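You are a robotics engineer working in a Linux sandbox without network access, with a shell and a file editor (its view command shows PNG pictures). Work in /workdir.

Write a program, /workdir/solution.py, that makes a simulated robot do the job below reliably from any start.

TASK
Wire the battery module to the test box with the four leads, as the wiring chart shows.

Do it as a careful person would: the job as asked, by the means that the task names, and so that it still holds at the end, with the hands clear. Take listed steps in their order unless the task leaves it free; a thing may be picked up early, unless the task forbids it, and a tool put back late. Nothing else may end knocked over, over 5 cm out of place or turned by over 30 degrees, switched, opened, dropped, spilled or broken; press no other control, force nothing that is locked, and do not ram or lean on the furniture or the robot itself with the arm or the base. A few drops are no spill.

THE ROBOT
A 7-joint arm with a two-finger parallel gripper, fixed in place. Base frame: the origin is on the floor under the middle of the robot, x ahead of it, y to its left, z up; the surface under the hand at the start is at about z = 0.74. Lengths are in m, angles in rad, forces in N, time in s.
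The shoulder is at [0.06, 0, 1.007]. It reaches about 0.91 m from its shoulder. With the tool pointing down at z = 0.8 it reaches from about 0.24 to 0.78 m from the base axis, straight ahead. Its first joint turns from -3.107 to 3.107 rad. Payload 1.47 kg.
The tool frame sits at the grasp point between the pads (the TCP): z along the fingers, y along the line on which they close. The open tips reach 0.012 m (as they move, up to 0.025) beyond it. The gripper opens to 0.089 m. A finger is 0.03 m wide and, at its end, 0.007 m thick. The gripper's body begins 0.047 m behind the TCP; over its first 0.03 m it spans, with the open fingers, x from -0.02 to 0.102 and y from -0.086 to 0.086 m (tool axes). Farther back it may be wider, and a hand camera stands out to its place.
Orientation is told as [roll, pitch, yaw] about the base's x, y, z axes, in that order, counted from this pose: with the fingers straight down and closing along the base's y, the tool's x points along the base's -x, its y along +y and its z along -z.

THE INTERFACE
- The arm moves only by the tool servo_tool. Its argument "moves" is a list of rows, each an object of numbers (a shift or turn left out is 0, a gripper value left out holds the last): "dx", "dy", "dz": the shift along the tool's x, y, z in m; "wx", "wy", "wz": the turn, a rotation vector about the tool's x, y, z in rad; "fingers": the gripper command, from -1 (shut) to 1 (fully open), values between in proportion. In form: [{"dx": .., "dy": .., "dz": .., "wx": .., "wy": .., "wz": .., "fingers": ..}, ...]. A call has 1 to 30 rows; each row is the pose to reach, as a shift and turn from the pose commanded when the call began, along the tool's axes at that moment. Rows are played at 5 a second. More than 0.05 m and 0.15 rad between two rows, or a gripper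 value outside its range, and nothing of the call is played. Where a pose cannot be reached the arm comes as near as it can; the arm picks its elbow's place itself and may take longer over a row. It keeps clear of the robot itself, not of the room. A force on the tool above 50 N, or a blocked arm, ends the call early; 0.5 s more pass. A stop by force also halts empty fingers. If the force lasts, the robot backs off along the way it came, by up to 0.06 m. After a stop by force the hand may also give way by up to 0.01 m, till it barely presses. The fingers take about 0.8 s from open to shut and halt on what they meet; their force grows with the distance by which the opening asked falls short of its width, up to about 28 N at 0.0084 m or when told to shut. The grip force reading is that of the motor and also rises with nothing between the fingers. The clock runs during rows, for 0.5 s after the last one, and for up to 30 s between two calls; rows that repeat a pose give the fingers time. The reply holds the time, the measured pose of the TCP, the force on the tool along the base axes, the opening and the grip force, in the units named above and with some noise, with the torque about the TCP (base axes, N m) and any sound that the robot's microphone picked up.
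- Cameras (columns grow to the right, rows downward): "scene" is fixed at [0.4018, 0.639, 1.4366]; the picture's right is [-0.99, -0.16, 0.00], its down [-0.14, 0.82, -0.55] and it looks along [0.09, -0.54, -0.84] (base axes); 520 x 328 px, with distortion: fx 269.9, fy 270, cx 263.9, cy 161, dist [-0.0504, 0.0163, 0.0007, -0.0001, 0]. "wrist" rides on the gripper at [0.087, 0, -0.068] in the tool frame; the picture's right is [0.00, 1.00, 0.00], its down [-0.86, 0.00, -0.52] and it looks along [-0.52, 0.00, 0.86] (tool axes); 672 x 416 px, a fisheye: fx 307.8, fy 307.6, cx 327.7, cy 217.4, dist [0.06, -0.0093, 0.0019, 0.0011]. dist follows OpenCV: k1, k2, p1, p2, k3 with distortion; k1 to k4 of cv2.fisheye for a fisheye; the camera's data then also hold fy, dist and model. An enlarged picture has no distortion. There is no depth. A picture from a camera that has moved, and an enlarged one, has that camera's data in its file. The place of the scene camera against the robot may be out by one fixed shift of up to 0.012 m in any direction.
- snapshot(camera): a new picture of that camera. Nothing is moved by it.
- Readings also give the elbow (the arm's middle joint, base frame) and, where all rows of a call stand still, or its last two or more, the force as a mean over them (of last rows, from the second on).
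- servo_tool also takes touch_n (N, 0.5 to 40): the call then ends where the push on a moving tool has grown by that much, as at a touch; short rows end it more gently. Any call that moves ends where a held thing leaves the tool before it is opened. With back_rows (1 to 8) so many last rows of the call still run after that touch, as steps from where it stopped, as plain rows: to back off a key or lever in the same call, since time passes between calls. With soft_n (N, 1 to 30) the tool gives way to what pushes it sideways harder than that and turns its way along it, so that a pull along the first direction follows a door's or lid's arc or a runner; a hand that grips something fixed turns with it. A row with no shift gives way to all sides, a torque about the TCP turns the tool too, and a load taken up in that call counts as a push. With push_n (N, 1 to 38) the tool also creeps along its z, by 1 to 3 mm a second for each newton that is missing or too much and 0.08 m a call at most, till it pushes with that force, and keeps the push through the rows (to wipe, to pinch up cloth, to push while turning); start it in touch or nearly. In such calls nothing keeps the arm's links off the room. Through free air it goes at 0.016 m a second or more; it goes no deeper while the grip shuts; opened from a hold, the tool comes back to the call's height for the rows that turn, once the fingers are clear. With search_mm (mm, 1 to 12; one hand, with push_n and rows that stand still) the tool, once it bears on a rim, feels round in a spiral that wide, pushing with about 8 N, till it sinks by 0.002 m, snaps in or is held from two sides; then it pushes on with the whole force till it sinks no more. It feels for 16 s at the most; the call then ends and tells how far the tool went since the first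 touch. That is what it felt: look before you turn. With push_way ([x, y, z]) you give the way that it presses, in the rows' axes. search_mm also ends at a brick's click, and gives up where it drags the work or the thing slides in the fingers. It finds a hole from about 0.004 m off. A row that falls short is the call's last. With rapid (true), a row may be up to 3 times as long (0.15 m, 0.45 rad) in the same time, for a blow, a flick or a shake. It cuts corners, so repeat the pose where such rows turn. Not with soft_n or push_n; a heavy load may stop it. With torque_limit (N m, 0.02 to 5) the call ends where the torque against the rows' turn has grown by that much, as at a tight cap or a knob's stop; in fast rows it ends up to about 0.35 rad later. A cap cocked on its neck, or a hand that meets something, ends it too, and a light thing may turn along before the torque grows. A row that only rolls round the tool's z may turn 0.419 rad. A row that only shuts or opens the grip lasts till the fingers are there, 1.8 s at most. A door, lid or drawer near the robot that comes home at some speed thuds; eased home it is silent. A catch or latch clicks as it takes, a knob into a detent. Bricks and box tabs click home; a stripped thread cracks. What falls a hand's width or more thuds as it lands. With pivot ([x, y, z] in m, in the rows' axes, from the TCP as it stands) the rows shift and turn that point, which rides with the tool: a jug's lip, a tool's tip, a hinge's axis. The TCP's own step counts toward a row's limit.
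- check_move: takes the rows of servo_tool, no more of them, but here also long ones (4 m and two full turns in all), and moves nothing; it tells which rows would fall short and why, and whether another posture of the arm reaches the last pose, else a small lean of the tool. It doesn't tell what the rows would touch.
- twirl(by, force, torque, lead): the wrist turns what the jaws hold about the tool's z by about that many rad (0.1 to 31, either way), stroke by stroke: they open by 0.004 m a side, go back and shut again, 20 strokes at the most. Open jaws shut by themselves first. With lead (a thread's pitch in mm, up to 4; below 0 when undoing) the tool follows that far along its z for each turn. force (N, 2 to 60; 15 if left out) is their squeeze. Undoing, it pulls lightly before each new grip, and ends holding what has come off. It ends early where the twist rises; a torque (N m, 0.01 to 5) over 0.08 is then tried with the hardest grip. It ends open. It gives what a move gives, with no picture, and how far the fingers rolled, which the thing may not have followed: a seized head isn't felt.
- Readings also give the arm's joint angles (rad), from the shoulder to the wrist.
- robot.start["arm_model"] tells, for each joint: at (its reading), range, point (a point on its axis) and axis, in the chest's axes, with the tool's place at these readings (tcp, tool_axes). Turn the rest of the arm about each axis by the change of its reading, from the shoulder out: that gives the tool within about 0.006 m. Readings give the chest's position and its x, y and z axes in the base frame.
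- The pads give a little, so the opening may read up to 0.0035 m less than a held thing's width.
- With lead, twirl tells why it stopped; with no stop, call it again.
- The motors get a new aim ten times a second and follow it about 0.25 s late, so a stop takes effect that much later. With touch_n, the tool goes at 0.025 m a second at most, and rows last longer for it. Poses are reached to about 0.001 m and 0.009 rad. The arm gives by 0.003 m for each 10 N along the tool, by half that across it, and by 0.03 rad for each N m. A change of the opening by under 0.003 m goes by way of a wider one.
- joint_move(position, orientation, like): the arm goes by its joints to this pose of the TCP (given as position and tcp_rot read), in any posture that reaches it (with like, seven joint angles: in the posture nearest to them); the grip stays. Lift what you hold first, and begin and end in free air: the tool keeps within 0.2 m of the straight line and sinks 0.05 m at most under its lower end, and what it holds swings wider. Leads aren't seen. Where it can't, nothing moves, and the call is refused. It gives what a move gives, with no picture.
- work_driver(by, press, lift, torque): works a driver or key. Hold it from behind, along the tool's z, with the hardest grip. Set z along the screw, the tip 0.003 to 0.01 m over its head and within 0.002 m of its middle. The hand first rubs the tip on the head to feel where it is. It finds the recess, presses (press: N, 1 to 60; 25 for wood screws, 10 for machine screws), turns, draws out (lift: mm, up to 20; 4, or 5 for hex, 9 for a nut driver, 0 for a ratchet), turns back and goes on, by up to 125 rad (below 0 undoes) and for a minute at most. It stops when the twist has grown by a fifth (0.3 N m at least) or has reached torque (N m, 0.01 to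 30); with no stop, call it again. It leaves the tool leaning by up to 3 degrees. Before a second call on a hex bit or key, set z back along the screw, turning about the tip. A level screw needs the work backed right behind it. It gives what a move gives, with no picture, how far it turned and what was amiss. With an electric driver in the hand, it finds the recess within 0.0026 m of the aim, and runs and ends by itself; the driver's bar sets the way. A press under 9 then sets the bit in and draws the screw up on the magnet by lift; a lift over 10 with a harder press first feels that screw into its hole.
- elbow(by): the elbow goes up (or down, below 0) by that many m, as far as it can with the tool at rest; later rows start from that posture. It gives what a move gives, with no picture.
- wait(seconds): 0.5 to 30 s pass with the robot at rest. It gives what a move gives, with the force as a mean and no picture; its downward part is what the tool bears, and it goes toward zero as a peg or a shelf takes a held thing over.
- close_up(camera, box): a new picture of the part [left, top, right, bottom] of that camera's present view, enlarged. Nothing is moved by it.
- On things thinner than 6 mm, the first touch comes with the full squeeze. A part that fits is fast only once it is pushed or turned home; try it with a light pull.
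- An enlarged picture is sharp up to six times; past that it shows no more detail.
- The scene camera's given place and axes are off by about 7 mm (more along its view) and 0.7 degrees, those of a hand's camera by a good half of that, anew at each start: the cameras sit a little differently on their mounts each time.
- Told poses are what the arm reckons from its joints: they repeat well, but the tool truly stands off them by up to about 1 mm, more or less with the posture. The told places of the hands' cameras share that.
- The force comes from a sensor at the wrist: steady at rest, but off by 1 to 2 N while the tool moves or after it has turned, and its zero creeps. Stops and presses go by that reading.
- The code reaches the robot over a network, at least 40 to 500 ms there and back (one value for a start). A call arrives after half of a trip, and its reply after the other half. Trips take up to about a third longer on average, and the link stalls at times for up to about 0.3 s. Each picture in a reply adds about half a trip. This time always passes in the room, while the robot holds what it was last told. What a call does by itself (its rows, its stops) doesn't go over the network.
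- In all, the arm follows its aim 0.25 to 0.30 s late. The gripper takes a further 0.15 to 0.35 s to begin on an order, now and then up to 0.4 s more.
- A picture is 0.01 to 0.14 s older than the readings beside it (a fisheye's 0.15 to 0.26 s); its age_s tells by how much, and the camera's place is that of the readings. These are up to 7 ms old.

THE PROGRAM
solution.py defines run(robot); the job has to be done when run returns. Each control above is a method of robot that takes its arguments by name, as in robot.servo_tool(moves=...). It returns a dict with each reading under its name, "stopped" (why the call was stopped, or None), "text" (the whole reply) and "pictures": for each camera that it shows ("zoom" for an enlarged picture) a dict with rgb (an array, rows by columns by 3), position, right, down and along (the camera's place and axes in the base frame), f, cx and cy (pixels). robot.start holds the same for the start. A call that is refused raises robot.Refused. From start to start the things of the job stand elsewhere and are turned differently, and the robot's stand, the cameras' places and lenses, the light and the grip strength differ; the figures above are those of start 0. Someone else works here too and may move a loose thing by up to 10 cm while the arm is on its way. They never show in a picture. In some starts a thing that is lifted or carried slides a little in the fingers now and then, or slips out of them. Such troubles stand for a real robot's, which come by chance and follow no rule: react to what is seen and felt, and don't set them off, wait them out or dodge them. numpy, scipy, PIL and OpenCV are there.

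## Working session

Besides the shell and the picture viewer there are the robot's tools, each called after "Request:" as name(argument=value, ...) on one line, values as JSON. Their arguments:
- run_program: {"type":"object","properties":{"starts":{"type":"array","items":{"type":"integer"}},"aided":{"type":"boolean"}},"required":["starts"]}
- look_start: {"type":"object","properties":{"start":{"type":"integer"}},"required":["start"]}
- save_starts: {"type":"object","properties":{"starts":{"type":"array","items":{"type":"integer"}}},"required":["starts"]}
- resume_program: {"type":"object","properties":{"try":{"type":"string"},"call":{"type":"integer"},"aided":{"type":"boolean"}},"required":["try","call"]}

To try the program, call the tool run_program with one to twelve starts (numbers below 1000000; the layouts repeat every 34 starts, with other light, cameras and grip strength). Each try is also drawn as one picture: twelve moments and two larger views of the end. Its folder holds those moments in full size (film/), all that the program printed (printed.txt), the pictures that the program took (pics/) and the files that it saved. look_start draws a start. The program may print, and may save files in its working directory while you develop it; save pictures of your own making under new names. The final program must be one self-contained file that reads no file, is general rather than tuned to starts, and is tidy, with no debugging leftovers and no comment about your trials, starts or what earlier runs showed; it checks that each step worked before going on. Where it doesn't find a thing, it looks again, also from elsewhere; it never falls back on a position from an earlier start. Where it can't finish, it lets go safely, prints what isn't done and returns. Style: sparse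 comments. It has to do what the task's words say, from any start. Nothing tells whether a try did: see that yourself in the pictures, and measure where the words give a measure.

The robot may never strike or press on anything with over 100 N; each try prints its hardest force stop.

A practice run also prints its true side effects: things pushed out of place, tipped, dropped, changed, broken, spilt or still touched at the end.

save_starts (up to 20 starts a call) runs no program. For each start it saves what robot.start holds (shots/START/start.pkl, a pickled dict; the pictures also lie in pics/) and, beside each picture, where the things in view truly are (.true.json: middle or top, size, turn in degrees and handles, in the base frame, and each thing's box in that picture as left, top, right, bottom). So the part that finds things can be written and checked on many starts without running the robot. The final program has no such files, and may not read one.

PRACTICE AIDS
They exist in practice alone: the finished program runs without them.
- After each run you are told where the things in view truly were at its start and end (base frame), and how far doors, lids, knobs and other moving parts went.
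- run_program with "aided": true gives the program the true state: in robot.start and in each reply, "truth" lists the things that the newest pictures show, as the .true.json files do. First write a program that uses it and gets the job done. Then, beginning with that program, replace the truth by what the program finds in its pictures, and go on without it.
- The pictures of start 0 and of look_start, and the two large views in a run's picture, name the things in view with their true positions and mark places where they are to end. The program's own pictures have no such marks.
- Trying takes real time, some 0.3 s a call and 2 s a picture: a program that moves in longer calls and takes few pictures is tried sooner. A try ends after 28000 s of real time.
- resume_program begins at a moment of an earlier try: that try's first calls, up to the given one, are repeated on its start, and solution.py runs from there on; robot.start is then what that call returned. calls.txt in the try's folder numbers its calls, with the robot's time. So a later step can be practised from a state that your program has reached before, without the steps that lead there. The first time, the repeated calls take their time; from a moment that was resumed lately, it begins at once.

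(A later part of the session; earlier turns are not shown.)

```bash
cd /workdir; cat src/h_job.py
```

```text
KINDS = ("module", "box")
ROUNDS = 30

# Where the camera looks down from: ahead of and left of the chart, height, then the tool's yaw and lean.
LOOKOUTS = [(-0.25, 0.41, 0.36, -1.57, -0.35), (-0.14, 0.0, 0.41, 3.14, -0.45), (-0.25, -0.41, 0.36, 1.57, -0.35),
            (-0.4, 0.0, 0.33, 0.15, -0.3), (-0.17, 0.24, 0.33, 2.6, -0.45), (-0.17, -0.24, 0.33, -2.6, -0.45),
            (-0.38, 0.25, 0.3, -0.3, -0.3), (-0.38, -0.25, 0.3, 0.3, -0.3)]


class Job:
    def __init__(self, robot):
        self.robot, self.arm = robot, Arm(robot)
        self.planner = Planner(self.arm)
        self.units, self.mount = self.planner.units, np.zeros(6)
        self.lens = View(robot.start["pictures"]["wrist"])
        self.lens_pose = self.arm.position, self.arm.axes
        self.wiring, self.plugged, self.loose, self.ghosts = {}, set(), [], []
        self.overhead, self.views = None, collections.deque(maxlen=len(LOOKOUTS))
        self.failures, self.doubted, self.misses = collections.Counter(), set(), []

    def view(self, points=None):
        """The hand camera's picture, enlarged around the points if there are any."""
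        if points is None:
            picture = self.robot.snapshot(camera="wrist")["pictures"]["wrist"]
        else:
            local = (np.reshape(points, (-1, 3)) - self.arm.position) @ self.arm.axes
            flat = self.lens.project(self.lens_pose[0] + local @ self.lens_pose[1].T)
            size = np.minimum(np.maximum(np.ptp(flat, axis=0), 100), self.lens.size)
            low = np.clip((flat.min(0) + flat.max(0) - size) / 2, 0, self.lens.size - size)
            picture = self.robot.close_up(camera="wrist", box=[int(v) for v in (*low, *(low + size))])["pictures"]["zoom"]
        record(self)  # DBG
        return View(picture, self.mount)

    def hand_blocks(self):
        return [block.carried(self.arm.position, self.arm.axes).grown(0.002) for block in finger_blocks(self.arm.opening)]

    def travel(self, joints):
        """Bring the empty hand to a posture, by way of higher and nearer ones if need be."""
        def raised(posture):
            position, axes, _ = self.arm.forward(posture)
            place = np.r_[position[:2] * min(1.0, 0.5 / np.linalg.norm(position[:2])), 1.05]
            found = self.arm.posture(place, tool_axes(np.arctan2(-axes[1, 0], -axes[0, 0])), posture[6])
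            return found[0] if found else np.array([posture[0], -0.1, 0.0, 1.9, 0.0, 1.15, posture[6]])

        first, last = raised(self.arm.joints), raised(joints)
        for stops in ([], [last], [first], [first, last]):
            way = [self.arm.joints, *stops, joints]
            if len(stops) == 2 or all(self.planner.is_open(a, b) for a, b in zip(way, way[1:])):
                if all(self.arm.jump(stop) for stop in way[1:]):
                    return
                first = raised(self.arm.joints)
        raise Trouble("no way to the next pose")

    def look_from(self, camera, yaw, lean):
        """Put the camera at this place, or as near it as the arm reaches with room to spare."""
        axes = tool_axes(yaw, lean)
        for nearer in np.arange(0.0, 0.25, 0.02):
            position = camera - axes @ CAMERA - nearer * heading(np.arctan2(camera[1], camera[0]))
            options = [found for roll in (2.0, -2.0) if (found := self.arm.posture(position, axes, roll))]
            if options and hand_clearance(position, axes, RELEASE, self.planner.blocks()) > 0.03:
                self.travel(min(options, key=lambda found: 20 * found[1] + abs(found[0][6] - self.arm.joints[6]))[0])
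                self.arm.play([(self.arm.position, self.arm.axes)], 0.002, rest=2)
                return
        raise Trouble("the view can't be reached")

    def locate_chart(self):
        side = np.sign(self.arm.joints[6])
        for left, height in ((0.0, 1.17), (0.12, 1.12), (-0.12, 1.12)):
            self.look_from(np.array([0.33, left - 0.03, height]), 0.2 * side, 0.75)
            view = self.view()
            view.cover(self.hand_blocks())
            chart = find_chart(view)
            if chart:
                view = self.view(chart.at([-0.23, 0.23, 0.23, -0.23], [-0.05, -0.05, 0.2, 0.2]))
                chart = refine_chart(view, chart)
            if chart:
                self.planner.chart = chart
                yield view

    def locate_units(self):
        chart, side = self.planner.chart, np.sign(self.arm.joints[6])
        for left, ahead, height in ((0.0, -0.56, 0.29), (0.12, -0.5, 0.22), (-0.12, -0.5, 0.22), (0.0, -0.5, 0.33)):
            camera = chart.on_bench(ahead, left, height)
            camera[0] = max(camera[0], 0.25)
            self.look_from(camera, np.arctan2(camera[1], camera[0]) + 0.2 * side, 0.45)
            for kind, unit in find_units(self.view(), chart).items():
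                self.units.setdefault(kind, unit)
            if len(self.units) == 2:
                return
        raise Trouble("the module and the test box were not both found")

    def measure_units(self):
        """Look at each socket row from several sides. This places the units and the camera on its mount."""
        sightings, faces = [], {}
        for kind in KINDS if self.arm.joints[6] < 0 else KINDS[::-1]:
            unit, side = self.units[kind], 1 if kind == "box" else -1
            for k, (yaw, lean, slope) in enumerate(((0.1, 0.45, 0.62), (0.0, 0.0, 1.0), (0.75, 0.15, 0.9), (0.4, 0.3, 0.75))):
                if k == 3 and sum(s[1] == kind for s in sightings) >= 10:
                    break
                yaw = unit.yaw + side * yaw
                self.look_from(unit.middle + 0.22 * (np.sin(slope) * UP - np.cos(slope) * heading(yaw)), yaw, lean)
                view = self.view(unit.at([-0.105, 0.105] * 2, [-0.02, -0.02, 0.04, 0.04]))
                faces.setdefault(kind, view)
                pixels = [find_disc(view, unit, index, 0.004 if k else 0.012) for index in range(4)]
                fresh = [(view, kind, index, pixel) for index, pixel in enumerate(pixels) if pixel is not None]
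                if len(fresh) > 2:
                    adjust([unit], fresh, self.mount, False)
                sightings += fresh
            if sum(s[1] == kind for s in sightings) < 6:
                self.units.pop(kind)
                raise Trouble(f"the sockets of the {kind} are unclear")
        self.mount, error = adjust(list(self.units.values()), sightings, self.mount, True)
        note("mount", self.mount, error, len(sightings), *[(k, u.block().centre.round(4), round(np.degrees(u.yaw) - 90, 1)) for k, u in self.units.items()])  # DBG
        if error > 0.0012:
            self.mount = np.zeros(6)
            self.units.clear()
            raise Trouble("the views of the sockets disagree")
        for kind, unit in self.units.items():
            faces[kind].remount(self.mount)
            unit.face = label_band(faces[kind], unit, np.zeros((1, 3)))[0]
        return {kind: panel_words(faces[kind], unit) for kind, unit in self.units.items()}

    def study(self):
        """Find the chart and the units, and read which lead goes where."""
        labels = None
        for view in self.locate_chart():
            if labels is None:
                self.locate_units()
                labels = self.measure_units()
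                if any(word is None for words in labels.values() for word in words):
                    raise Trouble("the labels are unclear")
            view.remount(self.mount)
            self.planner.chart = refine_chart(view, self.planner.chart) or self.planner.chart
            self.wiring = read_chart(view, self.planner.chart, labels) or {}
            note("wiring", self.wiring)  # DBG
            if self.wiring:
                return
        raise Trouble("the chart could not be read")

    def seat(self, colour, kind):
        unit = self.units[kind]
        return Plug(colour, unit.at(SOCKET_OFFSETS[self.wiring[colour, kind]], 0.0, -BODY[0]), turn(unit.yaw * UP))

    def relocate(self, kind):
        """Find a unit anew by its lettering, in case it was moved."""
        unit, side = self.units[kind], 1 if kind == "box" else -1
        for distance, slope, aside in ((0.33, 0.85, 0.1), (0.24, 0.7, 0.1), (0.33, 0.8, 0.5), (0.24, 0.7, 0.1)):
            yaw = unit.yaw + side * aside
            self.look_from(unit.middle + distance * (np.sin(slope) * UP - np.cos(slope) * heading(yaw)), yaw, 0.35)
            view = self.view()
            view.cover(self.hand_blocks())
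            pose, fit = match_panel(view, unit, [(0.009, 0.003, 0.04, 0.04), (0.003, 0.0005, 0.03, 0.005)])
            if fit < 0.85:
                pose, fit = match_panel(view, unit, [(0.12, 0.004, 0.48, 0.06), (0.004, 0.001, 0.06, 0.01)])
            note("panel", kind, pose, fit)  # DBG
            if fit > 0.7 and np.abs(pose * [1, 1, 0.1]).max() < 0.003:
                return
            if fit > 0.7:
                unit.middle, unit.yaw = unit.at(pose[1], 0.0, pose[0]), unit.yaw + pose[2]

    def anchor(self, colour):
        return next((self.seat(colour, kind).centre for kind in KINDS if (colour, kind) in self.plugged), None)

    def mark(self, colour, kind, home):
        (self.plugged.add if home else self.plugged.discard)((colour, kind))
        self.planner.seats = [(kind, self.wiring[colour, kind]) for colour, kind in self.plugged]

    def scan(self, points=None):
        """Find the loose plugs in a new picture and remember them."""
        view = self.view(points)
        view.cover(self.hand_blocks())
        self.views.append(copy.deepcopy(view))
        view.cover([block.grown(0.002) for block in self.planner.blocks()])
        self.overhead = Overhead(view, self.planner.chart)
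        self.forget([plug for plug in self.loose if self.overhead.lacks(plug) or not self.open_ends(plug.colour)])
        found = [plug for plug in self.overhead.plugs() if self.open_ends(plug.colour)]
        for plug in found:
            same = [old for old in self.known(plug.colour) if np.linalg.norm(old.centre - plug.centre) < 0.012]
            ghost = any(np.linalg.norm(plug.centre - ghost) < 0.01 for ghost in self.ghosts)
            if plug.trust > (4.4 if ghost else 3.8) and all(plug.blur < 1.5 * old.blur for old in same):
                self.forget(same)
                self.loose.append(plug)
        note("scan", *[f"{p.colour}{p.centre[:2].round(3)} {np.degrees(p.yaw):.0f} t{p.trust:.1f} q{p.quality:.2f};" for p in found])  # DBG
        return found

    def survey(self, lookouts, until=lambda: False):
        """Scan from these (camera, yaw, lean) in turn."""
        self.views.clear()
        for lookout in lookouts:
            with contextlib.suppress(Trouble):
                self.look_from(*lookout)
                self.scan()
            if until():
                return

    def lookouts(self, count):
        """Views over the whole bench, the nearest first."""
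        places = [(self.planner.chart.on_bench(*lookout[:3]), *lookout[3:]) for lookout in LOOKOUTS[:count]]
        return sorted(places, key=lambda place: np.linalg.norm(place[0] - self.arm.position))

    def known(self, colour):
        return [plug for plug in self.loose if plug.colour == colour]

    def forget(self, plugs):
        self.loose = [plug for plug in self.loose if plug not in plugs]

    def open_ends(self, colour):
        return [kind for kind in KINDS if (colour, kind) not in self.plugged]

    def plan(self, plug, kind, others, overhead=None):
        worst = 1.4 + 0.2 * min(self.failures[plug.colour], 4) + 0.8 * bool(overhead)
        return self.planner.grasp(plug, self.units[kind], self.wiring[plug.colour, kind], others, worst, overhead)

    def pick(self, grasp, kind):
        """Take a plug after a close look at it, and tell how it sits in the hand."""
        arm, plug = self.arm, grasp.plug
        self.travel(grasp.joints)
        for _ in range(3):
            arm.reach(grasp.short_of(HOVER), grasp.axes, opening=grasp.opening, rest=0)
            camera = grasp.short_of(LOOK) + grasp.axes @ CAMERA
            if clearance(np.linspace(camera, plug.place([-0.03, 0, 0]), 40), self.planner.blocks()) > 0.008:
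                self.descend(grasp.short_of(LOOK))
            self.forget([plug])
            seen = self.scan(plug.place(lattice([-0.055, 0.045], [-0.06, 0.06], [0.0])))
            match = [new for new in seen if new.colour == plug.colour and np.linalg.norm(new.centre - plug.centre) < 0.06]
            if not match:
                self.ghosts.append(plug.centre)
                raise Trouble(f"the {plug.colour} plug is not where it was seen")
            plug = min(match, key=lambda new: np.linalg.norm(new.centre - plug.centre))
            free = fit_plug(self.overhead.view, plug, 3 * LYING, 0.0015)
            if free.centre[2] > plug.centre[2] + 0.003 and free.quality > max(plug.quality - 0.02, 0.85):
                plug.centre = free.centre
            better = self.plan(plug, kind, seen, self.overhead)
            note("grasp", plug.centre, np.degrees(plug.yaw), "free", free.centre[2], free.axes[2], free.quality, better and (better.args, float(round(better.cost, 2)), better.direct))  # DBG
            if not better:
                self.misses += 2 * [plug.centre]
                raise Trouble(f"there is no room to take the {plug.colour} plug")
            steady = (np.linalg.norm(angle_between(grasp.axes, better.axes)) < 0.45 and abs(better.joints[6] - grasp.joints[6]) < 1
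                      and np.linalg.norm(better.position - grasp.position) < 0.025)
            if not steady:
                arm.reach(grasp.short_of(HOVER))
                self.travel(better.joints)
            grasp = better
            if steady:
                break
        self.close_in(grasp)
        held = Plug(plug.colour, (plug.centre - arm.position) @ arm.axes * [1, 0, 1], grasp.held.axes)
        self.forget([plug])
        if pad_cover(held) > 0.22:
            arm.grip(0.0)
        if not self.holds_plug():
            self.misses.append(plug.centre)
            self.let_go()
            raise Trouble(f"the {plug.colour} plug was missed")
        arm.reach(grasp.short_of(LOOK + 0.01), step=0.02, rest=0)
        return held

    def close_in(self, grasp, deeper=0.0):
        arm = self.arm
        start = LOOK if arm.position[2] < grasp.short_of(LOOK + 0.03)[2] else HOVER
        arm.reach(grasp.short_of(start), grasp.axes, opening=grasp.opening, rest=0)
        self.descend(grasp.short_of(0.02))
        miss = np.clip(grasp.short_of(0.02) - arm.position, -0.002, 0.002)
        arm.follow(grasp.short_of(-deeper) + miss, step=0.003, touch_n=4)

    def holds_plug(self):
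        return 0.0105 < self.arm.opening < 0.0156

    def descend(self, position, axes=None):
        if not self.arm.follow(position, axes, step=0.005, touch_n=7, rest=1):
            self.doubted.update(KINDS)
            raise Trouble("the hand met something")

    def carry(self, held, centre, yaw, roll):
        """Bring the held plug to a place above centre."""
        poses = self.planner.sweep(held.centre, centre, tool_pose(held, centre, yaw)[1], (0.085, 0.115, 0.15), roll)
        if not self.arm.play(poses, touch_n=8):
            raise Trouble(f"the {held.colour} lead was held up on the way")
        if not self.holds_plug():
            raise Trouble(f"the {held.colour} plug slipped out")

    def measure_held(self, held, view):
        """Where the plug really sits between the pads. How it is rolled about its pin is of no account afterwards."""
        arm = self.arm
        guess = held.carried(arm.position, arm.axes)
        rolls = (0.0,) if arm.opening < 0.0138 else (0.4, -0.4, 0.0)
        turns = [[0, 0, 0, roll, pitch, 0] for pitch in (0.0, -0.25, 0.25) for roll in rolls]
        fits = []
        for slid, sunk in ((0.0, 0.0), (0.0, -0.004), (0.005, 0.0), (-0.005, 0.0), (0.0, 0.004)):
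            fit = best_fit(view, guess.shifted([slid, 0, sunk, 0, 0, 0]), turns, IN_HAND, 0.945)
            fits.append((fit.quality - 30 * np.hypot(slid, sunk), fit))
            if fits[0][0] > 0.75:
                break
        best = max(fits, key=lambda fit: fit[0])[1]
        change = np.r_[(best.centre - guess.centre) @ guess.axes, angle_between(guess.axes, best.axes)]  # DBG
        note("held", held.colour, held.centre, arm.opening, "change", change, best.quality, [round(float(f[1].quality), 2) for f in fits])  # DBG
        record_held(held)  # DBG
        if best.quality < 0.4:
            return held
        pin = best.axes[:, 0] @ guess.axes
        return held.shifted([*((best.centre - guess.centre) @ guess.axes), *np.cross([1.0, 0.0, 0.0], pin)])

    def insert(self, held, kind):
        """Bring the held plug before its socket, line it up by sight and push it home."""
        arm, unit, index = self.arm, self.units[kind], self.wiring[held.colour, kind]
        socket, seated, hole = unit.sockets()[index], self.planner.seating(held, unit, index), None
        if not seated:
            return self.lay_down(held, kind)
        self.doubted.add(kind)
        self.carry(seated, socket - 0.065 * unit.inward, unit.yaw, self.planner.seat_cost(seated, unit, index, arm.joints[6])[1])
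        for attempt in range(4):
            self.descend(*seat_pose(seated, unit, index, 0.03))
            around = held.carried(arm.position, arm.axes).place(lattice([-0.035, 0.035], [-0.015, 0.015], [0.0]))
            view = self.view(np.vstack([around.reshape(-1, 3), socket - 0.016 * UP, socket + 0.016 * UP]))
            if not self.holds_plug():
                raise Trouble(f"the {held.colour} plug slipped out")
            held = self.measure_held(held, view)
            seated = self.planner.seating(held, unit, index)
            if not seated:
                arm.reach(arm.position - 0.03 * unit.inward + 0.04 * UP)
                return self.lay_down(held, kind)
            hole = find_hole(view, unit, index) if hole is None else hole
            if hole is None and attempt:
                raise Trouble(f"the socket for the {held.colour} lead is not in sight")
            if hole is None:
                continue
            self.doubted.discard(kind)
            home, axes = seat_pose(seated, unit, index)
            mouth = hole - axes @ held.place([PIN_TIP, 0.0, 0.0])
            note("hole", (hole - socket) @ turn(unit.yaw * UP), "tip", angle_between(held.axes, seated.axes)[1])  # DBG
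            arm.reach(mouth - 0.007 * unit.inward, axes, step=0.008, rest=1)
            arm.reach(mouth - 0.005 * unit.inward, axes, rest=1)
            if self.push_home(mouth + 0.003 * unit.inward, home + hole - socket, unit):
                self.mark(held.colour, kind, True)
                return self.let_go()
            self.doubted.add(kind)
            arm.reach(mouth - 0.01 * unit.inward, step=0.004, rest=0)
        raise Trouble(f"the {held.colour} plug would not go in")

    def push_home(self, entry, target, unit):
        """Push the held plug in till it snaps; the tool's places with the pin just entered and right home are given."""
        arm = self.arm
        arm.follow([entry, target, target + 0.003 * unit.inward], step=0.002, touch_n=10, rest=0)
        note("in", (target - arm.position) @ turn(unit.yaw * UP), arm.snapped())  # DBG
        for force in (18, 26):
            if arm.snapped():
                break
            feel = {"search_mm": 5} if (target - arm.position) @ unit.inward > 0.008 else {}
            arm.play([(arm.position, arm.axes)], rest=5, push_n=force, push_way=(unit.inward @ arm.axes).tolist(), **feel)
            note("pushed", feel, (target - arm.position) @ turn(unit.yaw * UP), arm.snapped())  # DBG
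            if (target - arm.position) @ unit.inward > 0.008:
                break
        return arm.snapped()

    def let_go(self):
        arm = self.arm
        arm.follow(arm.position + np.clip(0.0002 * np.array(arm.reply["force"]), -0.003, 0.003), rest=0)
        arm.grip(max(RELEASE, arm.opening + 0.004))
        arm.follow(arm.position - 0.02 * arm.axes[:, 2], step=0.01, rest=0)
        arm.follow(arm.position - max(BENCH_Z + 0.165 - arm.position[2], 0.0) * arm.axes[:, 2], rest=0)

    def set_down(self, grip, height):
        """Lower this point of the hand to a height over the bench, or till it bears, and let go."""
        arm = self.arm
        drop = (arm.position + arm.axes @ grip)[2] - BENCH_Z - height
        arm.follow(arm.position - drop * UP, step=0.005, touch_n=4, rest=0)
        self.let_go()
        self.scan()

    def lay_down(self, held, kind):
        """Put the held plug on a free part of the bench."""
        found = self.planner.free_spot(held, self.units[kind], self.wiring[held.colour, kind], self.loose, self.anchor(held.colour))
        note("lay", found)  # DBG
        if found:
            self.carry(held, *found)
        self.set_down(held.centre, BODY[2] + 0.0005)

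    def fetch(self, colour):
        """Draw a plug that can't be taken where it is into the open, by its cable."""
        arm, planner, anchor = self.arm, self.planner, self.anchor(colour)
        if self.known(colour):
            end = max(self.known(colour), key=lambda plug: plug.trust).centre
        else:
            points = np.array([piece.centre for piece, _ in self.trace(colour)])
            end = far_end(points, far_end(points, points[0]) if anchor is None else anchor)
        bearing, side = np.arctan2(end[1], end[0]), np.sign(arm.joints[6])
        middle = end * [1, 1, 0] - 0.07 * heading(bearing) * (np.linalg.norm(end[:2]) > 0.6) + (BENCH_Z + 0.33) * UP
        self.survey([(middle - 0.08 * heading(yaw), yaw, -0.35) for yaw in bearing + side * np.array([0.3, 1.6, 3.0, 4.6])])
        if self.choose(colour):
            return
        pieces = self.trace(colour)
        plug = min(self.known(colour), key=lambda plug: np.linalg.norm(plug.centre - end), default=None)
        end, tail = (plug.centre, plug.place([-0.02, 0.0, 0.0])) if plug else (end, end)
        lengths = along_cable([piece.centre for piece, _ in pieces], tail)
        found = planner.pinch(pieces, lengths, self.loose, self.overhead, self.misses)
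        if not found:
            raise Trouble(f"the {colour} lead can't be reached")
        grasp, length = found
        self.misses.append(grasp.plug.centre)
        slack = min(length + 0.02, 1.5 * np.linalg.norm(grasp.plug.centre - end))
        goal = planner.drag_goal(grasp.plug.centre, end, slack, [other for other in self.loose if other.colour != colour], anchor)
        note("FETCH", colour, "end", end, "pinch", grasp.plug.centre, grasp.plug.yaw, grasp.args, grasp.cost, "slack", length, slack, "goal", goal)  # DBG
        self.travel(grasp.joints)
        self.close_in(grasp, 0.002)
        arm.grip(0.0)
        if not 0.0015 < arm.opening < 0.008:
            self.let_go()
            raise Trouble(f"the {colour} cable was missed")
        self.forget(self.known(colour))
        tip = FINGERTIP * UP
        arm.follow(grasp.short_of(0.03), step=0.005, touch_n=8, rest=0)
        swing = turn((np.arctan2(goal[1], goal[0]) - np.arctan2(arm.position[1], arm.position[0])) * UP)
        axes = swing @ tool_axes(grasp.plug.yaw + grasp.style[0])
        arm.play(planner.sweep(tip, goal, axes, (0.035, 0.06, 0.085, 0.115, 0.15), arm.joints[6]), touch_n=6)
        self.put_away()

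    def trace(self, colour):
        pieces = cable_pieces(trace_cable(list(self.views), colour, self.planner.chart, self.planner.blocks()), colour)
        note("trace", colour, len(self.views), len(pieces))  # DBG
        if not pieces:
            raise Trouble(f"the {colour} lead is not in sight")
        return pieces

    def put_away(self):
        """Lay down whatever is held, clear of the units, and draw the hand back."""
        arm, blocks = self.arm, self.planner.blocks()
        if arm.opening < 0.0015 or arm.reply["grasp_force"] < 8:
            if arm.position[2] < BENCH_Z + 0.15:
                self.let_go()
            if self.wiring:
                self.scan()
            return
        places = [arm.position + distance * heading(yaw) for distance in (0.0, 0.02, 0.04, 0.06)
                  for yaw in np.arctan2(arm.position[1], arm.position[0]) + np.pi * np.array([1.0, 0.75, 1.25, 0.5, 1.5])]
        lowered = [place * [1, 1, 0] + (BENCH_Z + FINGERTIP) * UP for place in places]
        fits = [place for place, low in zip(places, lowered) if self.planner.chart.bench_margin(low) > 0.04
                and clearance(low, blocks) > 0.05 and hand_clearance(low, arm.axes, RELEASE, blocks) > 0.005]
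        if fits:
            arm.follow(fits[0], step=0.005, touch_n=10, rest=0)
        self.set_down(FINGERTIP * UP, 0.003)

    def choose(self, colour):
        """The best grasp on a plug of this lead, and the unit that it is to go to."""
        options = []
        for plug in self.known(colour):
            if sum(np.linalg.norm(plug.centre - miss) < 0.012 for miss in self.misses) < 2:
                kind = min(self.open_ends(colour), key=lambda kind: np.linalg.norm(self.units[kind].middle - plug.centre))
                options += [(grasp, kind) for grasp in [self.plan(plug, kind, self.loose)] if grasp]
        return min(options, key=lambda option: option[0].cost + 2 * max(4.2 - option[0].plug.trust, 0), default=None)

    def next_colour(self):
        """One lead at a time. Short links go first, so that the long ones come to lie over them."""
        def rank(colour):
            spread = np.linalg.norm(self.seat(colour, "module").centre - self.seat(colour, "box").centre)
            return self.failures[colour] // 5, len(self.open_ends(colour)), spread

        return min((colour for colour in COLOURS if self.open_ends(colour)), key=rank)

    def reseat(self, plug, kind):
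        """Take hold of a plug that stands proud of its socket and push it home."""
        arm, unit, home = self.arm, self.units[kind], self.seat(plug.colour, kind).centre
        plug = Plug(plug.colour, plug.centre, turn(unit.yaw * UP))
        self.mark(plug.colour, kind, False)
        grasp = self.plan(plug, kind, [])
        self.mark(plug.colour, kind, True)
        if not grasp:
            raise Trouble(f"the {plug.colour} plug can't be pushed home")
        self.travel(grasp.joints)
        self.close_in(grasp)
        arm.grip(0.0)
        if self.holds_plug():
            self.push_home(arm.position, arm.position + (home - plug.centre) @ unit.inward * unit.inward, unit)
        self.let_go()

    def check(self):
        """Look at every plug in its socket; True if all are home. What is not is struck off or pushed in again."""
        for kind in KINDS if self.arm.joints[6] < 0 else KINDS[::-1]:
            self.relocate(kind)
            unit = self.units[kind]
            view = self.view(unit.at([-0.1, 0.1] * 2, [0.0, 0.0, 0.02, 0.02], [-0.06, -0.06, 0.0, 0.0]))
            for colour in COLOURS:
                seat = self.seat(colour, kind)
                fit = best_fit(view, seat, [[-out, 0, 0, 0, 0, 0] for out in (0.0, 0.005, 0.01)], PLUGGED)
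                hole = find_hole(view, unit, self.wiring[colour, kind])
                note("check", colour, kind, (fit.centre - seat.centre) @ seat.axes, fit.quality, hole)  # DBG
                if fit.quality < 0.5 and hole is not None:
                    self.mark(colour, kind, False)
                elif fit.quality > 0.6 and (seat.centre - fit.centre) @ unit.inward > 0.003 and self.failures[colour, kind] < 2:
                    self.failures[colour, kind] += 1
                    self.reseat(fit, kind)
                    return False
        return len(self.plugged) == 8

    def step(self):
        if not self.wiring:
            self.study()
            self.survey(self.lookouts(3))
        while self.doubted:
            self.relocate(self.doubted.pop())
        colour = self.next_colour()
        self.failures[colour] += 1
        if not self.known(colour):
            self.survey(self.lookouts(len(LOOKOUTS)), until=lambda: self.known(colour))
            self.ghosts.clear()
        choice = self.choose(colour)
        if not choice:
            return self.fetch(colour)
        grasp, kind = choice
        note("CHOICE", colour, kind, grasp.plug.centre, grasp.args, grasp.cost, grasp.direct)  # DBG
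        self.insert(self.pick(grasp, kind), kind)
        if (colour, kind) in self.plugged:
            self.failures[colour] = 0


def run(robot):
    begin()  # DBG
    job, done, last = Job(robot), False, None
    mishaps = (Trouble, robot.Refused, ValueError, IndexError, cv2.error)
    for _ in range(ROUNDS):
        try:
            if len(job.plugged) < 8:
                job.step()
            elif done := job.check():
                break
        except mishaps as mishap:
            note("TROUBLE", mishap if isinstance(mishap, Trouble) else __import__("traceback").format_exc())  # DBG
            last = mishap
            with contextlib.suppress(*mishaps):
                job.put_away()
    if done:
        print("All four leads are plugged in as the chart shows.")
    else:
        missing = [f"{colour} lead at the {kind}" for colour in COLOURS for kind in job.open_ends(colour)]
        print(f"Not done: {', '.join(missing) or 'the final check'}. Last trouble: {last}.")
```

```bash
cd /workdir; cat src/d_plugs.py; cat src/z_dbg.py
```

```text
COLOURS = ("black", "red", "blue", "yellow")
BODY = np.array([0.015, 0.0065, 0.0065])
PIN_TIP = 0.029

# How far a plug's shifts and turns may stray from a guess.
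LYING = np.array([0.004, 0.004, 0.001, 0.05, 0.06, 0.2])
IN_HAND = np.array([0.0006, 0.002, 0.0006, 0.1, 0.15, 0.02])
PLUGGED = np.array([0.006, 0.001, 0.0005, 0.3, 0.03, 0.03])


def tint(rgb, colour):
    """Grows by about one from the bench's grey to the given colour. Black plastic is bluer than a shadow."""
    red, green, blue = np.moveaxis(np.log(rgb + 10.0), -1, 0)
    dark = 4.8 - np.maximum(np.maximum(red, green), blue)
    return {"dark": dark, "black": 0.7 * dark + 2 * np.clip(blue - red, -0.2, 0.3), "red": red - np.maximum(green, blue),
            "blue": blue - red, "yellow": np.minimum(red, green) - blue}[colour]


class Plug:
    """A plug by the middle of its body; its x axis runs out along the pin."""

    ARC = np.repeat(np.arange(4), 4) * np.pi / 2
    SECTION = (0.0032 * np.sqrt(2) * np.c_[np.cos(ARC + np.pi / 4), np.sin(ARC + np.pi / 4)]
               + 0.0032 * np.c_[np.cos(ARC + np.arange(16) % 4 * np.pi / 6), np.sin(ARC + np.arange(16) % 4 * np.pi / 6)])
    CIRCLE = np.c_[np.cos(np.arange(16) * np.pi / 8), np.sin(np.arange(16) * np.pi / 8)]
    SHELL = np.r_[np.c_[np.full(16, 0.0145), SECTION], np.c_[np.full(16, -0.0145), SECTION]]
    SLEEVE = np.r_[np.c_[np.full(16, -BODY[0]), 0.0042 * CIRCLE], np.c_[np.full(16, -0.025), 0.0028 * CIRCLE]]

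    def __init__(self, colour, centre, axes, quality=0.0):
        self.colour, self.centre, self.axes, self.quality = colour, np.array(centre, float), axes, quality
        self.blur, self.trust = 1.0, 0.0

    @property
    def yaw(self):
        return np.arctan2(self.axes[1, 0], self.axes[0, 0])

    def place(self, local):
        return self.centre + np.asarray(local) @ self.axes.T

    def shifted(self, change):
        return Plug(self.colour, self.place(change[:3]), self.axes @ turn(change[3:]))

    def carried(self, position, axes):
        return Plug(self.colour, position + axes @ self.centre, axes @ self.axes)

    def block(self):
        return Block(self.centre, self.axes, BODY)

    def settle(self, view):
        """Slide the plug along the line of sight till it lies on the bench."""
        self.centre = view.meet(view.project(self.centre), (BENCH_Z + BODY[2]) * UP, UP)

    def outline(self, view):
        """Points of the silhouette in the plug's frame, and their outward directions in the picture."""
        pieces = []
        for corners in (self.SHELL, self.SLEEVE):
            flat = view.project(self.place(corners)).astype(np.float32)
            pieces.append((corners, flat, cv2.convexHull(flat, returnPoints=False)[:, 0]))
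        points, normals = [], []
        for (corners, flat, hull), (_, other, other_hull) in (pieces, pieces[::-1]):
            for a, b in zip(hull, np.roll(hull, -1)):
                if corners is self.SLEEVE and min(a, b) >= 16:
                    continue
                way = flat[b] - flat[a]
                count = int(np.linalg.norm(corners[b] - corners[a]) / 0.0015) + 1
                for share in (np.arange(count) + 0.5) / count:
                    if cv2.pointPolygonTest(other[other_hull], (flat[a] + share * way).tolist(), False) < 0:
                        points.append(corners[a] + share * (corners[b] - corners[a]))
                        normals.append(np.array([way[1], -way[0]]) / (np.linalg.norm(way) + 1e-9))
        return np.array(points), np.array(normals)


def fit_plug(view, guess, spread, reach=0.003, width=1.0):
    """Lay the plug's silhouette on the picture's edges; spread says how far each shift and turn may stray."""
    pixel = np.linalg.norm(guess.centre - view.origin) / view.focal[0]
    stride = max(0.4, 0.00008 / pixel)
    image = cv2.GaussianBlur(tint(view.rgb, guess.colour), (0, 0), max(0.6, 0.00012 / pixel))
    change, grain = np.zeros(6), max(0.00025, 0.5 * pixel)
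    for window in (reach, reach / 2, 0.001, 0.0007):
        points, normals = guess.shifted(change).outline(view)
        points = points * [1.0, width, 1.0]
        flat = view.project(guess.shifted(change).place(points))
        steps = stride * np.arange(-round(max(window / pixel, 1.5) / stride) - 3, round(max(window / pixel, 1.5) / stride) + 4)
        profile = sample(image, flat[:, None] + normals[:, None] * steps[:, None])
        fall, steps = np.nan_to_num(profile[:, :-6] - profile[:, 6:]), steps[3:-3]
        peak = np.argmax(np.minimum(fall, 0.6) * np.exp(-0.5 * (steps / steps[-1]) ** 2) + 0.1 * fall, axis=1)
        strength = fall[np.arange(len(fall)), peak]
        weight = np.maximum(fall - 0.6 * strength[:, None], 0) * (np.abs(np.arange(len(steps)) - peak[:, None]) < 6) + 1e-9
        edges = flat + normals * ((weight * steps).sum(1) / weight.sum(1))[:, None]
        open_to_view = sample(view.free, flat) > 0.99
        seen = open_to_view & (strength > 0.15)
        if seen.sum() < 8:
            return guess.shifted(change)

        def misses(values):
            return ((view.project(guess.shifted(values).place(points[seen])) - edges[seen]) * normals[seen]).sum(1) * pixel

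        def misfit(values):
            errors = misses(values) / max(grain, window / 4)
            return np.r_[np.sign(errors) * np.sqrt(np.log1p(errors ** 2)), values / spread]

        change = least_squares(misfit, change, x_scale=spread, max_nfev=8).x
    plug = guess.shifted(change)
    plug.blur = pixel
    plug.quality = (np.abs(misses(change)) < 1.6 * grain).sum() / max(open_to_view.sum(), 20)
    return plug


def best_fit(view, guess, changes, spread, width=1.0):
    """Fit from several starting points, till one fits well."""
    best = None
    for change in changes:
        fit = fit_plug(view, guess.shifted(change), spread, width=width)
        if best is None or fit.quality > best.quality + 0.03:
            best = fit
        if best.quality > 0.9:
            break
    return best


class Overhead:
    """A picture laid flat on the bench at 1 mm a cell, as a map of each lead's colour."""

    CELL = 0.001

    def __init__(self, view, chart):
        self.view, height = view, BENCH_Z + 0.0055
        coarse = chart.on_bench(*np.moveaxis(lattice(np.arange(-0.48, 0.06, 0.01), np.arange(-0.64, 0.64, 0.01)), -1, 0))
        near = np.linalg.norm(coarse - view.origin, axis=-1) < 1.6 * (view.origin[2] - BENCH_Z)
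        shown = np.vstack([coarse[view.shows(coarse) & near], view.meet(view.size / 2, height * UP, UP)])
        self.corner = shown.min(0)[:2] - 0.01
        ranges = (np.arange(a, b, self.CELL) for a, b in zip(self.corner, shown.max(0)[:2] + 0.01))
        self.points = lattice(*ranges, [height])[:, :, 0]
        flat = view.project(self.points)
        smooth = cv2.GaussianBlur(view.rgb, (0, 0), 0.3 * self.CELL * view.focal[0] / (view.origin[2] - BENCH_Z))
        rgb = sample(smooth, flat)
        self.known = (sample(view.free, flat) > 0.99) & (chart.bench_margin(self.points) > 0.003)
        grey = np.median(rgb[self.known], axis=0) if self.known.any() else np.ones(3)
        rgb = np.where(self.known[..., None], rgb / grey, 1.0).astype(np.float32)
        level = cv2.morphologyEx(cv2.blur(rgb.max(2), (3, 3)) * self.known, cv2.MORPH_CLOSE, np.ones((41, 41), np.uint8))
        rgb *= 110.0 / np.maximum(level, 0.3)[..., None]
        self.rgb = rgb  # DBG

        def ramp(colour, low, high):
            return np.clip((tint(rgb, colour) - low) / (high - low), 0, 1).astype(np.float32)

        self.maps = {"red": ramp("red", 0.25, 0.7), "blue": ramp("blue", 0.4, 0.8), "yellow": ramp("yellow", 0.45, 0.9)}
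        self.maps["black"] = ramp("blue", 0.05, 0.13) * ramp("dark", 0.1, 0.35) * (1 - cv2.dilate(self.maps["blue"], np.ones((3, 3))))

    def read(self, image, points):
        return np.nan_to_num(sample(image, ((points[..., :2] - self.corner) / self.CELL)[..., ::-1]))

    def cables(self, points, colours=COLOURS):
        return np.max([self.read(self.maps[colour], points) for colour in colours], axis=0)

    def lacks(self, plug):
        """Whether the place of this plug is in plain view and shows nothing of its colour."""
        points = plug.place(lattice([-0.006, 0.0, 0.006], [-0.003, 0.0, 0.003], [0.0]))
        return self.read(self.known.astype(np.float32), points).min() > 0.99 and self.cables(points, [plug.colour]).mean() < 0.25

    def in_the_way(self, grasp):
        """A cost for cables under the fingertips, between the pads or across the plug."""
        def crossed(along, across, colours):
            points = lattice(np.arange(-along, along, 0.001), np.arange(*across, 0.001), [0.0]) * np.array([1, 1, 0])
            return self.cables(centre + np.stack([points, points * [1, -1, 1]]) @ level.T, colours).sum() * 1e-6

        level, half = turn(grasp.plug.yaw * UP), grasp.opening / 2
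        centre = grasp.position + FINGERTIP * grasp.axes[:, 2]
        foreign = [colour for colour in COLOURS if colour != grasp.plug.colour]
        return min(1e4 * crossed(0.015, (0.0, half), foreign), 0.8) + min(3e3 * crossed(0.015, (half, half + 0.007), foreign), 0.25)

    def plugs(self):
        """Bodies of a lead's colour with a cable at one end and none at the other."""
        parts = [(lattice([-12, -6, 0, 6, 12], [-4, 0, 4]), 2.0), (lattice([-19, -23, -28, -33], [0]), 0.8),
                 (lattice([-10, 0, 10], [-11, 11]), -0.7), (lattice([20, 23], [-5, 0, 5]), -0.9),
                 (lattice([-22, -27], [-8, 8]), -0.6)]
        offsets = np.vstack([cells.reshape(-1, 2) for cells, _ in parts]) * 0.001
        weights = np.concatenate([np.full(cells.size // 2, 2 * weight / cells.size) for cells, weight in parts])
        yaws = np.arange(40) * np.pi / 20
        turned = np.einsum("yij,pj->ypi", turn(yaws[:, None] * UP)[:, :2, :2], offsets)
        found = []
        for colour, image in self.maps.items():
            depth = cv2.distanceTransform((image > 0.5).astype(np.uint8), cv2.DIST_L2, 3)[::2, ::2]
            centres = self.points[::2, ::2][(depth > 4) & (depth < 16)][:2500]
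            if not len(centres):
                continue
            scores = self.read(np.where(self.known, image, np.float32(0.4)), centres[:, None, None, :2] + turned) @ weights
            for _ in range(5):
                k, y = np.unravel_index(np.argmax(scores), scores.shape)
                if scores[k, y] < 1.7:
                    break
                guess = Plug(colour, [*centres[k, :2], BENCH_Z + BODY[2]], turn(yaws[y] * UP))
                plug = best_fit(self.view, guess, [[slid, 0, 0, 0, 0, 0] for slid in (0.0, -0.004, 0.004)], LYING)
                plug.settle(self.view)
                plug.trust = scores[k, y] + 2 * plug.quality
                scores[guess.block().gap(centres) < 0.004] = 0.0
                if plug.quality > 0.5 and plug.trust > 3.3 and all(other.block().gap(plug.centre) > 0.003 for other in found):
                    found.append(plug)
        return found


def thin_lines(view, colour):
    shade = cv2.GaussianBlur(tint(view.rgb, "dark" if colour == "black" else colour), (0, 0), 0.8)
    floor = -np.inf if colour == "black" else np.median(shade)
    return cv2.morphologyEx(np.maximum(shade, floor), cv2.MORPH_TOPHAT, np.ones((11, 11)))


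def trace_cable(views, colour, chart, blocks):
    """Points in space at which the pictures agree on a thin line of this colour."""
    lines, depths = [], []
    for view in views:
        rays = view.rays(view.pixels())
        depth = np.min([block.entry(view.origin, rays) for block in blocks], axis=0).clip(0, 2).astype(np.float32)
        depth = cv2.erode(depth * view.free, np.ones((3, 3)))
        line = thin_lines(view, colour)
        if colour == "black":
            line -= np.max([thin_lines(view, other) for other in COLOURS[1:]], axis=0)
            dark = cv2.morphologyEx(view.log, cv2.MORPH_CLOSE, np.ones((11, 11))) < np.median(view.log) - 0.5
            depth[(depth < 2) | dark] = 0.0
        lines.append(line)
        depths.append(depth)
    heights, cloud = BENCH_Z + np.arange(0.0025, 0.2, 0.0015), []
    for view, line, depth in zip(views, lines, depths):
        crest = (line == cv2.dilate(line, np.ones((1, 5)))) | (line == cv2.dilate(line, np.ones((5, 1))))
        rays = view.rays(np.argwhere(crest & (line > 0.5) & (depth > 0))[:, ::-1])
        rays = rays[rays[:, 2] < -0.55]
        points = view.origin + rays[:, None] * ((heights - view.origin[2]) / rays[:, 2:])[..., None]
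        seen = np.array([np.linalg.norm(points - v.origin, axis=-1) < sample(d, v.project(points)) for v, d in zip(views, depths)])
        strength = np.nan_to_num([sample(image, v.project(points)) for v, image in zip(views, lines)])
        agree, deny = (seen & (strength > 0.35)).sum(0), (seen & (strength < 0.2)).sum(0)
        valid = (agree >= np.where(heights < BENCH_Z + 0.003, 2, 3)) & (deny == 0) & seen[views.index(view)]
        score = np.where(valid, (seen * strength).sum(0) - (heights - BENCH_Z), -1.0)
        cloud += list(points[np.arange(len(points)), score.argmax(1)][valid.any(1)])
    cloud = np.reshape(cloud, (-1, 3))
    cloud = cloud[(chart.bench_margin(cloud) > -0.02) & (np.min([block.gap(cloud) for block in blocks], axis=0) > 0.001)]
    return cloud[np.unique(np.round(cloud / 0.003), axis=0, return_index=True)[1]]


def cable_pieces(cloud, colour):
    """Short straight stretches of a traced cable, each as a plug would be told, with its steepness."""
    pieces = []
    for point in cloud:
        near = cloud[np.linalg.norm(cloud - point, axis=1) < 0.014]
        if len(near) > 5 and all(np.linalg.norm(piece.centre - near.mean(0)) > 0.007 for piece, _ in pieces):
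            _, spread, ways = np.linalg.svd(near - near.mean(0), full_matrices=False)
            if spread[1] < 0.4 * spread[0] and spread[0] > 0.005 * np.sqrt(len(near)):
                pieces.append((Plug(colour, near.mean(0), turn(np.arctan2(ways[0, 1], ways[0, 0]) * UP)), abs(ways[0, 2])))
    return pieces


def along_cable(points, start):
    """How far each point lies from start along the cable; gaps count for more."""
    points = np.vstack([start, points])
    gaps = np.linalg.norm(points[:, None] - points, axis=-1) + 1e-6
    return shortest_path(gaps + 4 * np.maximum(gaps - 0.022, 0), indices=0)[1:]


def far_end(points, start):
    linked = (np.linalg.norm(points[:, None] - points, axis=-1) < 0.03).sum(1) > 2
    return points[np.argmax(along_cable(points, start) * linked)]


def note(*items):
    def show(v):
        if isinstance(v, (float, np.floating)):
            return f"{v:.4g}"
        if isinstance(v, np.ndarray):
            return "[" + " ".join(f"{x:.4f}".rstrip("0") for x in v.ravel()) + "]"
        return str(v)
    line = " ".join(show(v) for v in items)
    if LOG[0] is None:
        print(line)
    else:
        LOG[0].write(line + "\n"); LOG[0].flush()


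LOG = [None]
RECORDS = []


def begin():
    LOG[0] = open("log.txt", "w")


def record(job):
    import pickle
    RECORDS.append(dict(mount=job.mount.copy(), position=job.arm.position, axes=job.arm.axes, opening=job.arm.opening,
                        units={k: (u.middle.copy(), u.yaw) for k, u in job.units.items()},
                        chart=job.planner.chart and job.planner.chart.origin.copy(), plugged=set(job.plugged), wiring=dict(job.wiring)))
    note("PIC", len(RECORDS) - 1)
    pickle.dump(RECORDS, open("records.pkl", "wb"))


def record_held(held):
    RECORDS[-1]["held"] = held.colour, held.centre, held.axes
    import pickle
    pickle.dump(RECORDS, open("records.pkl", "wb"))
```

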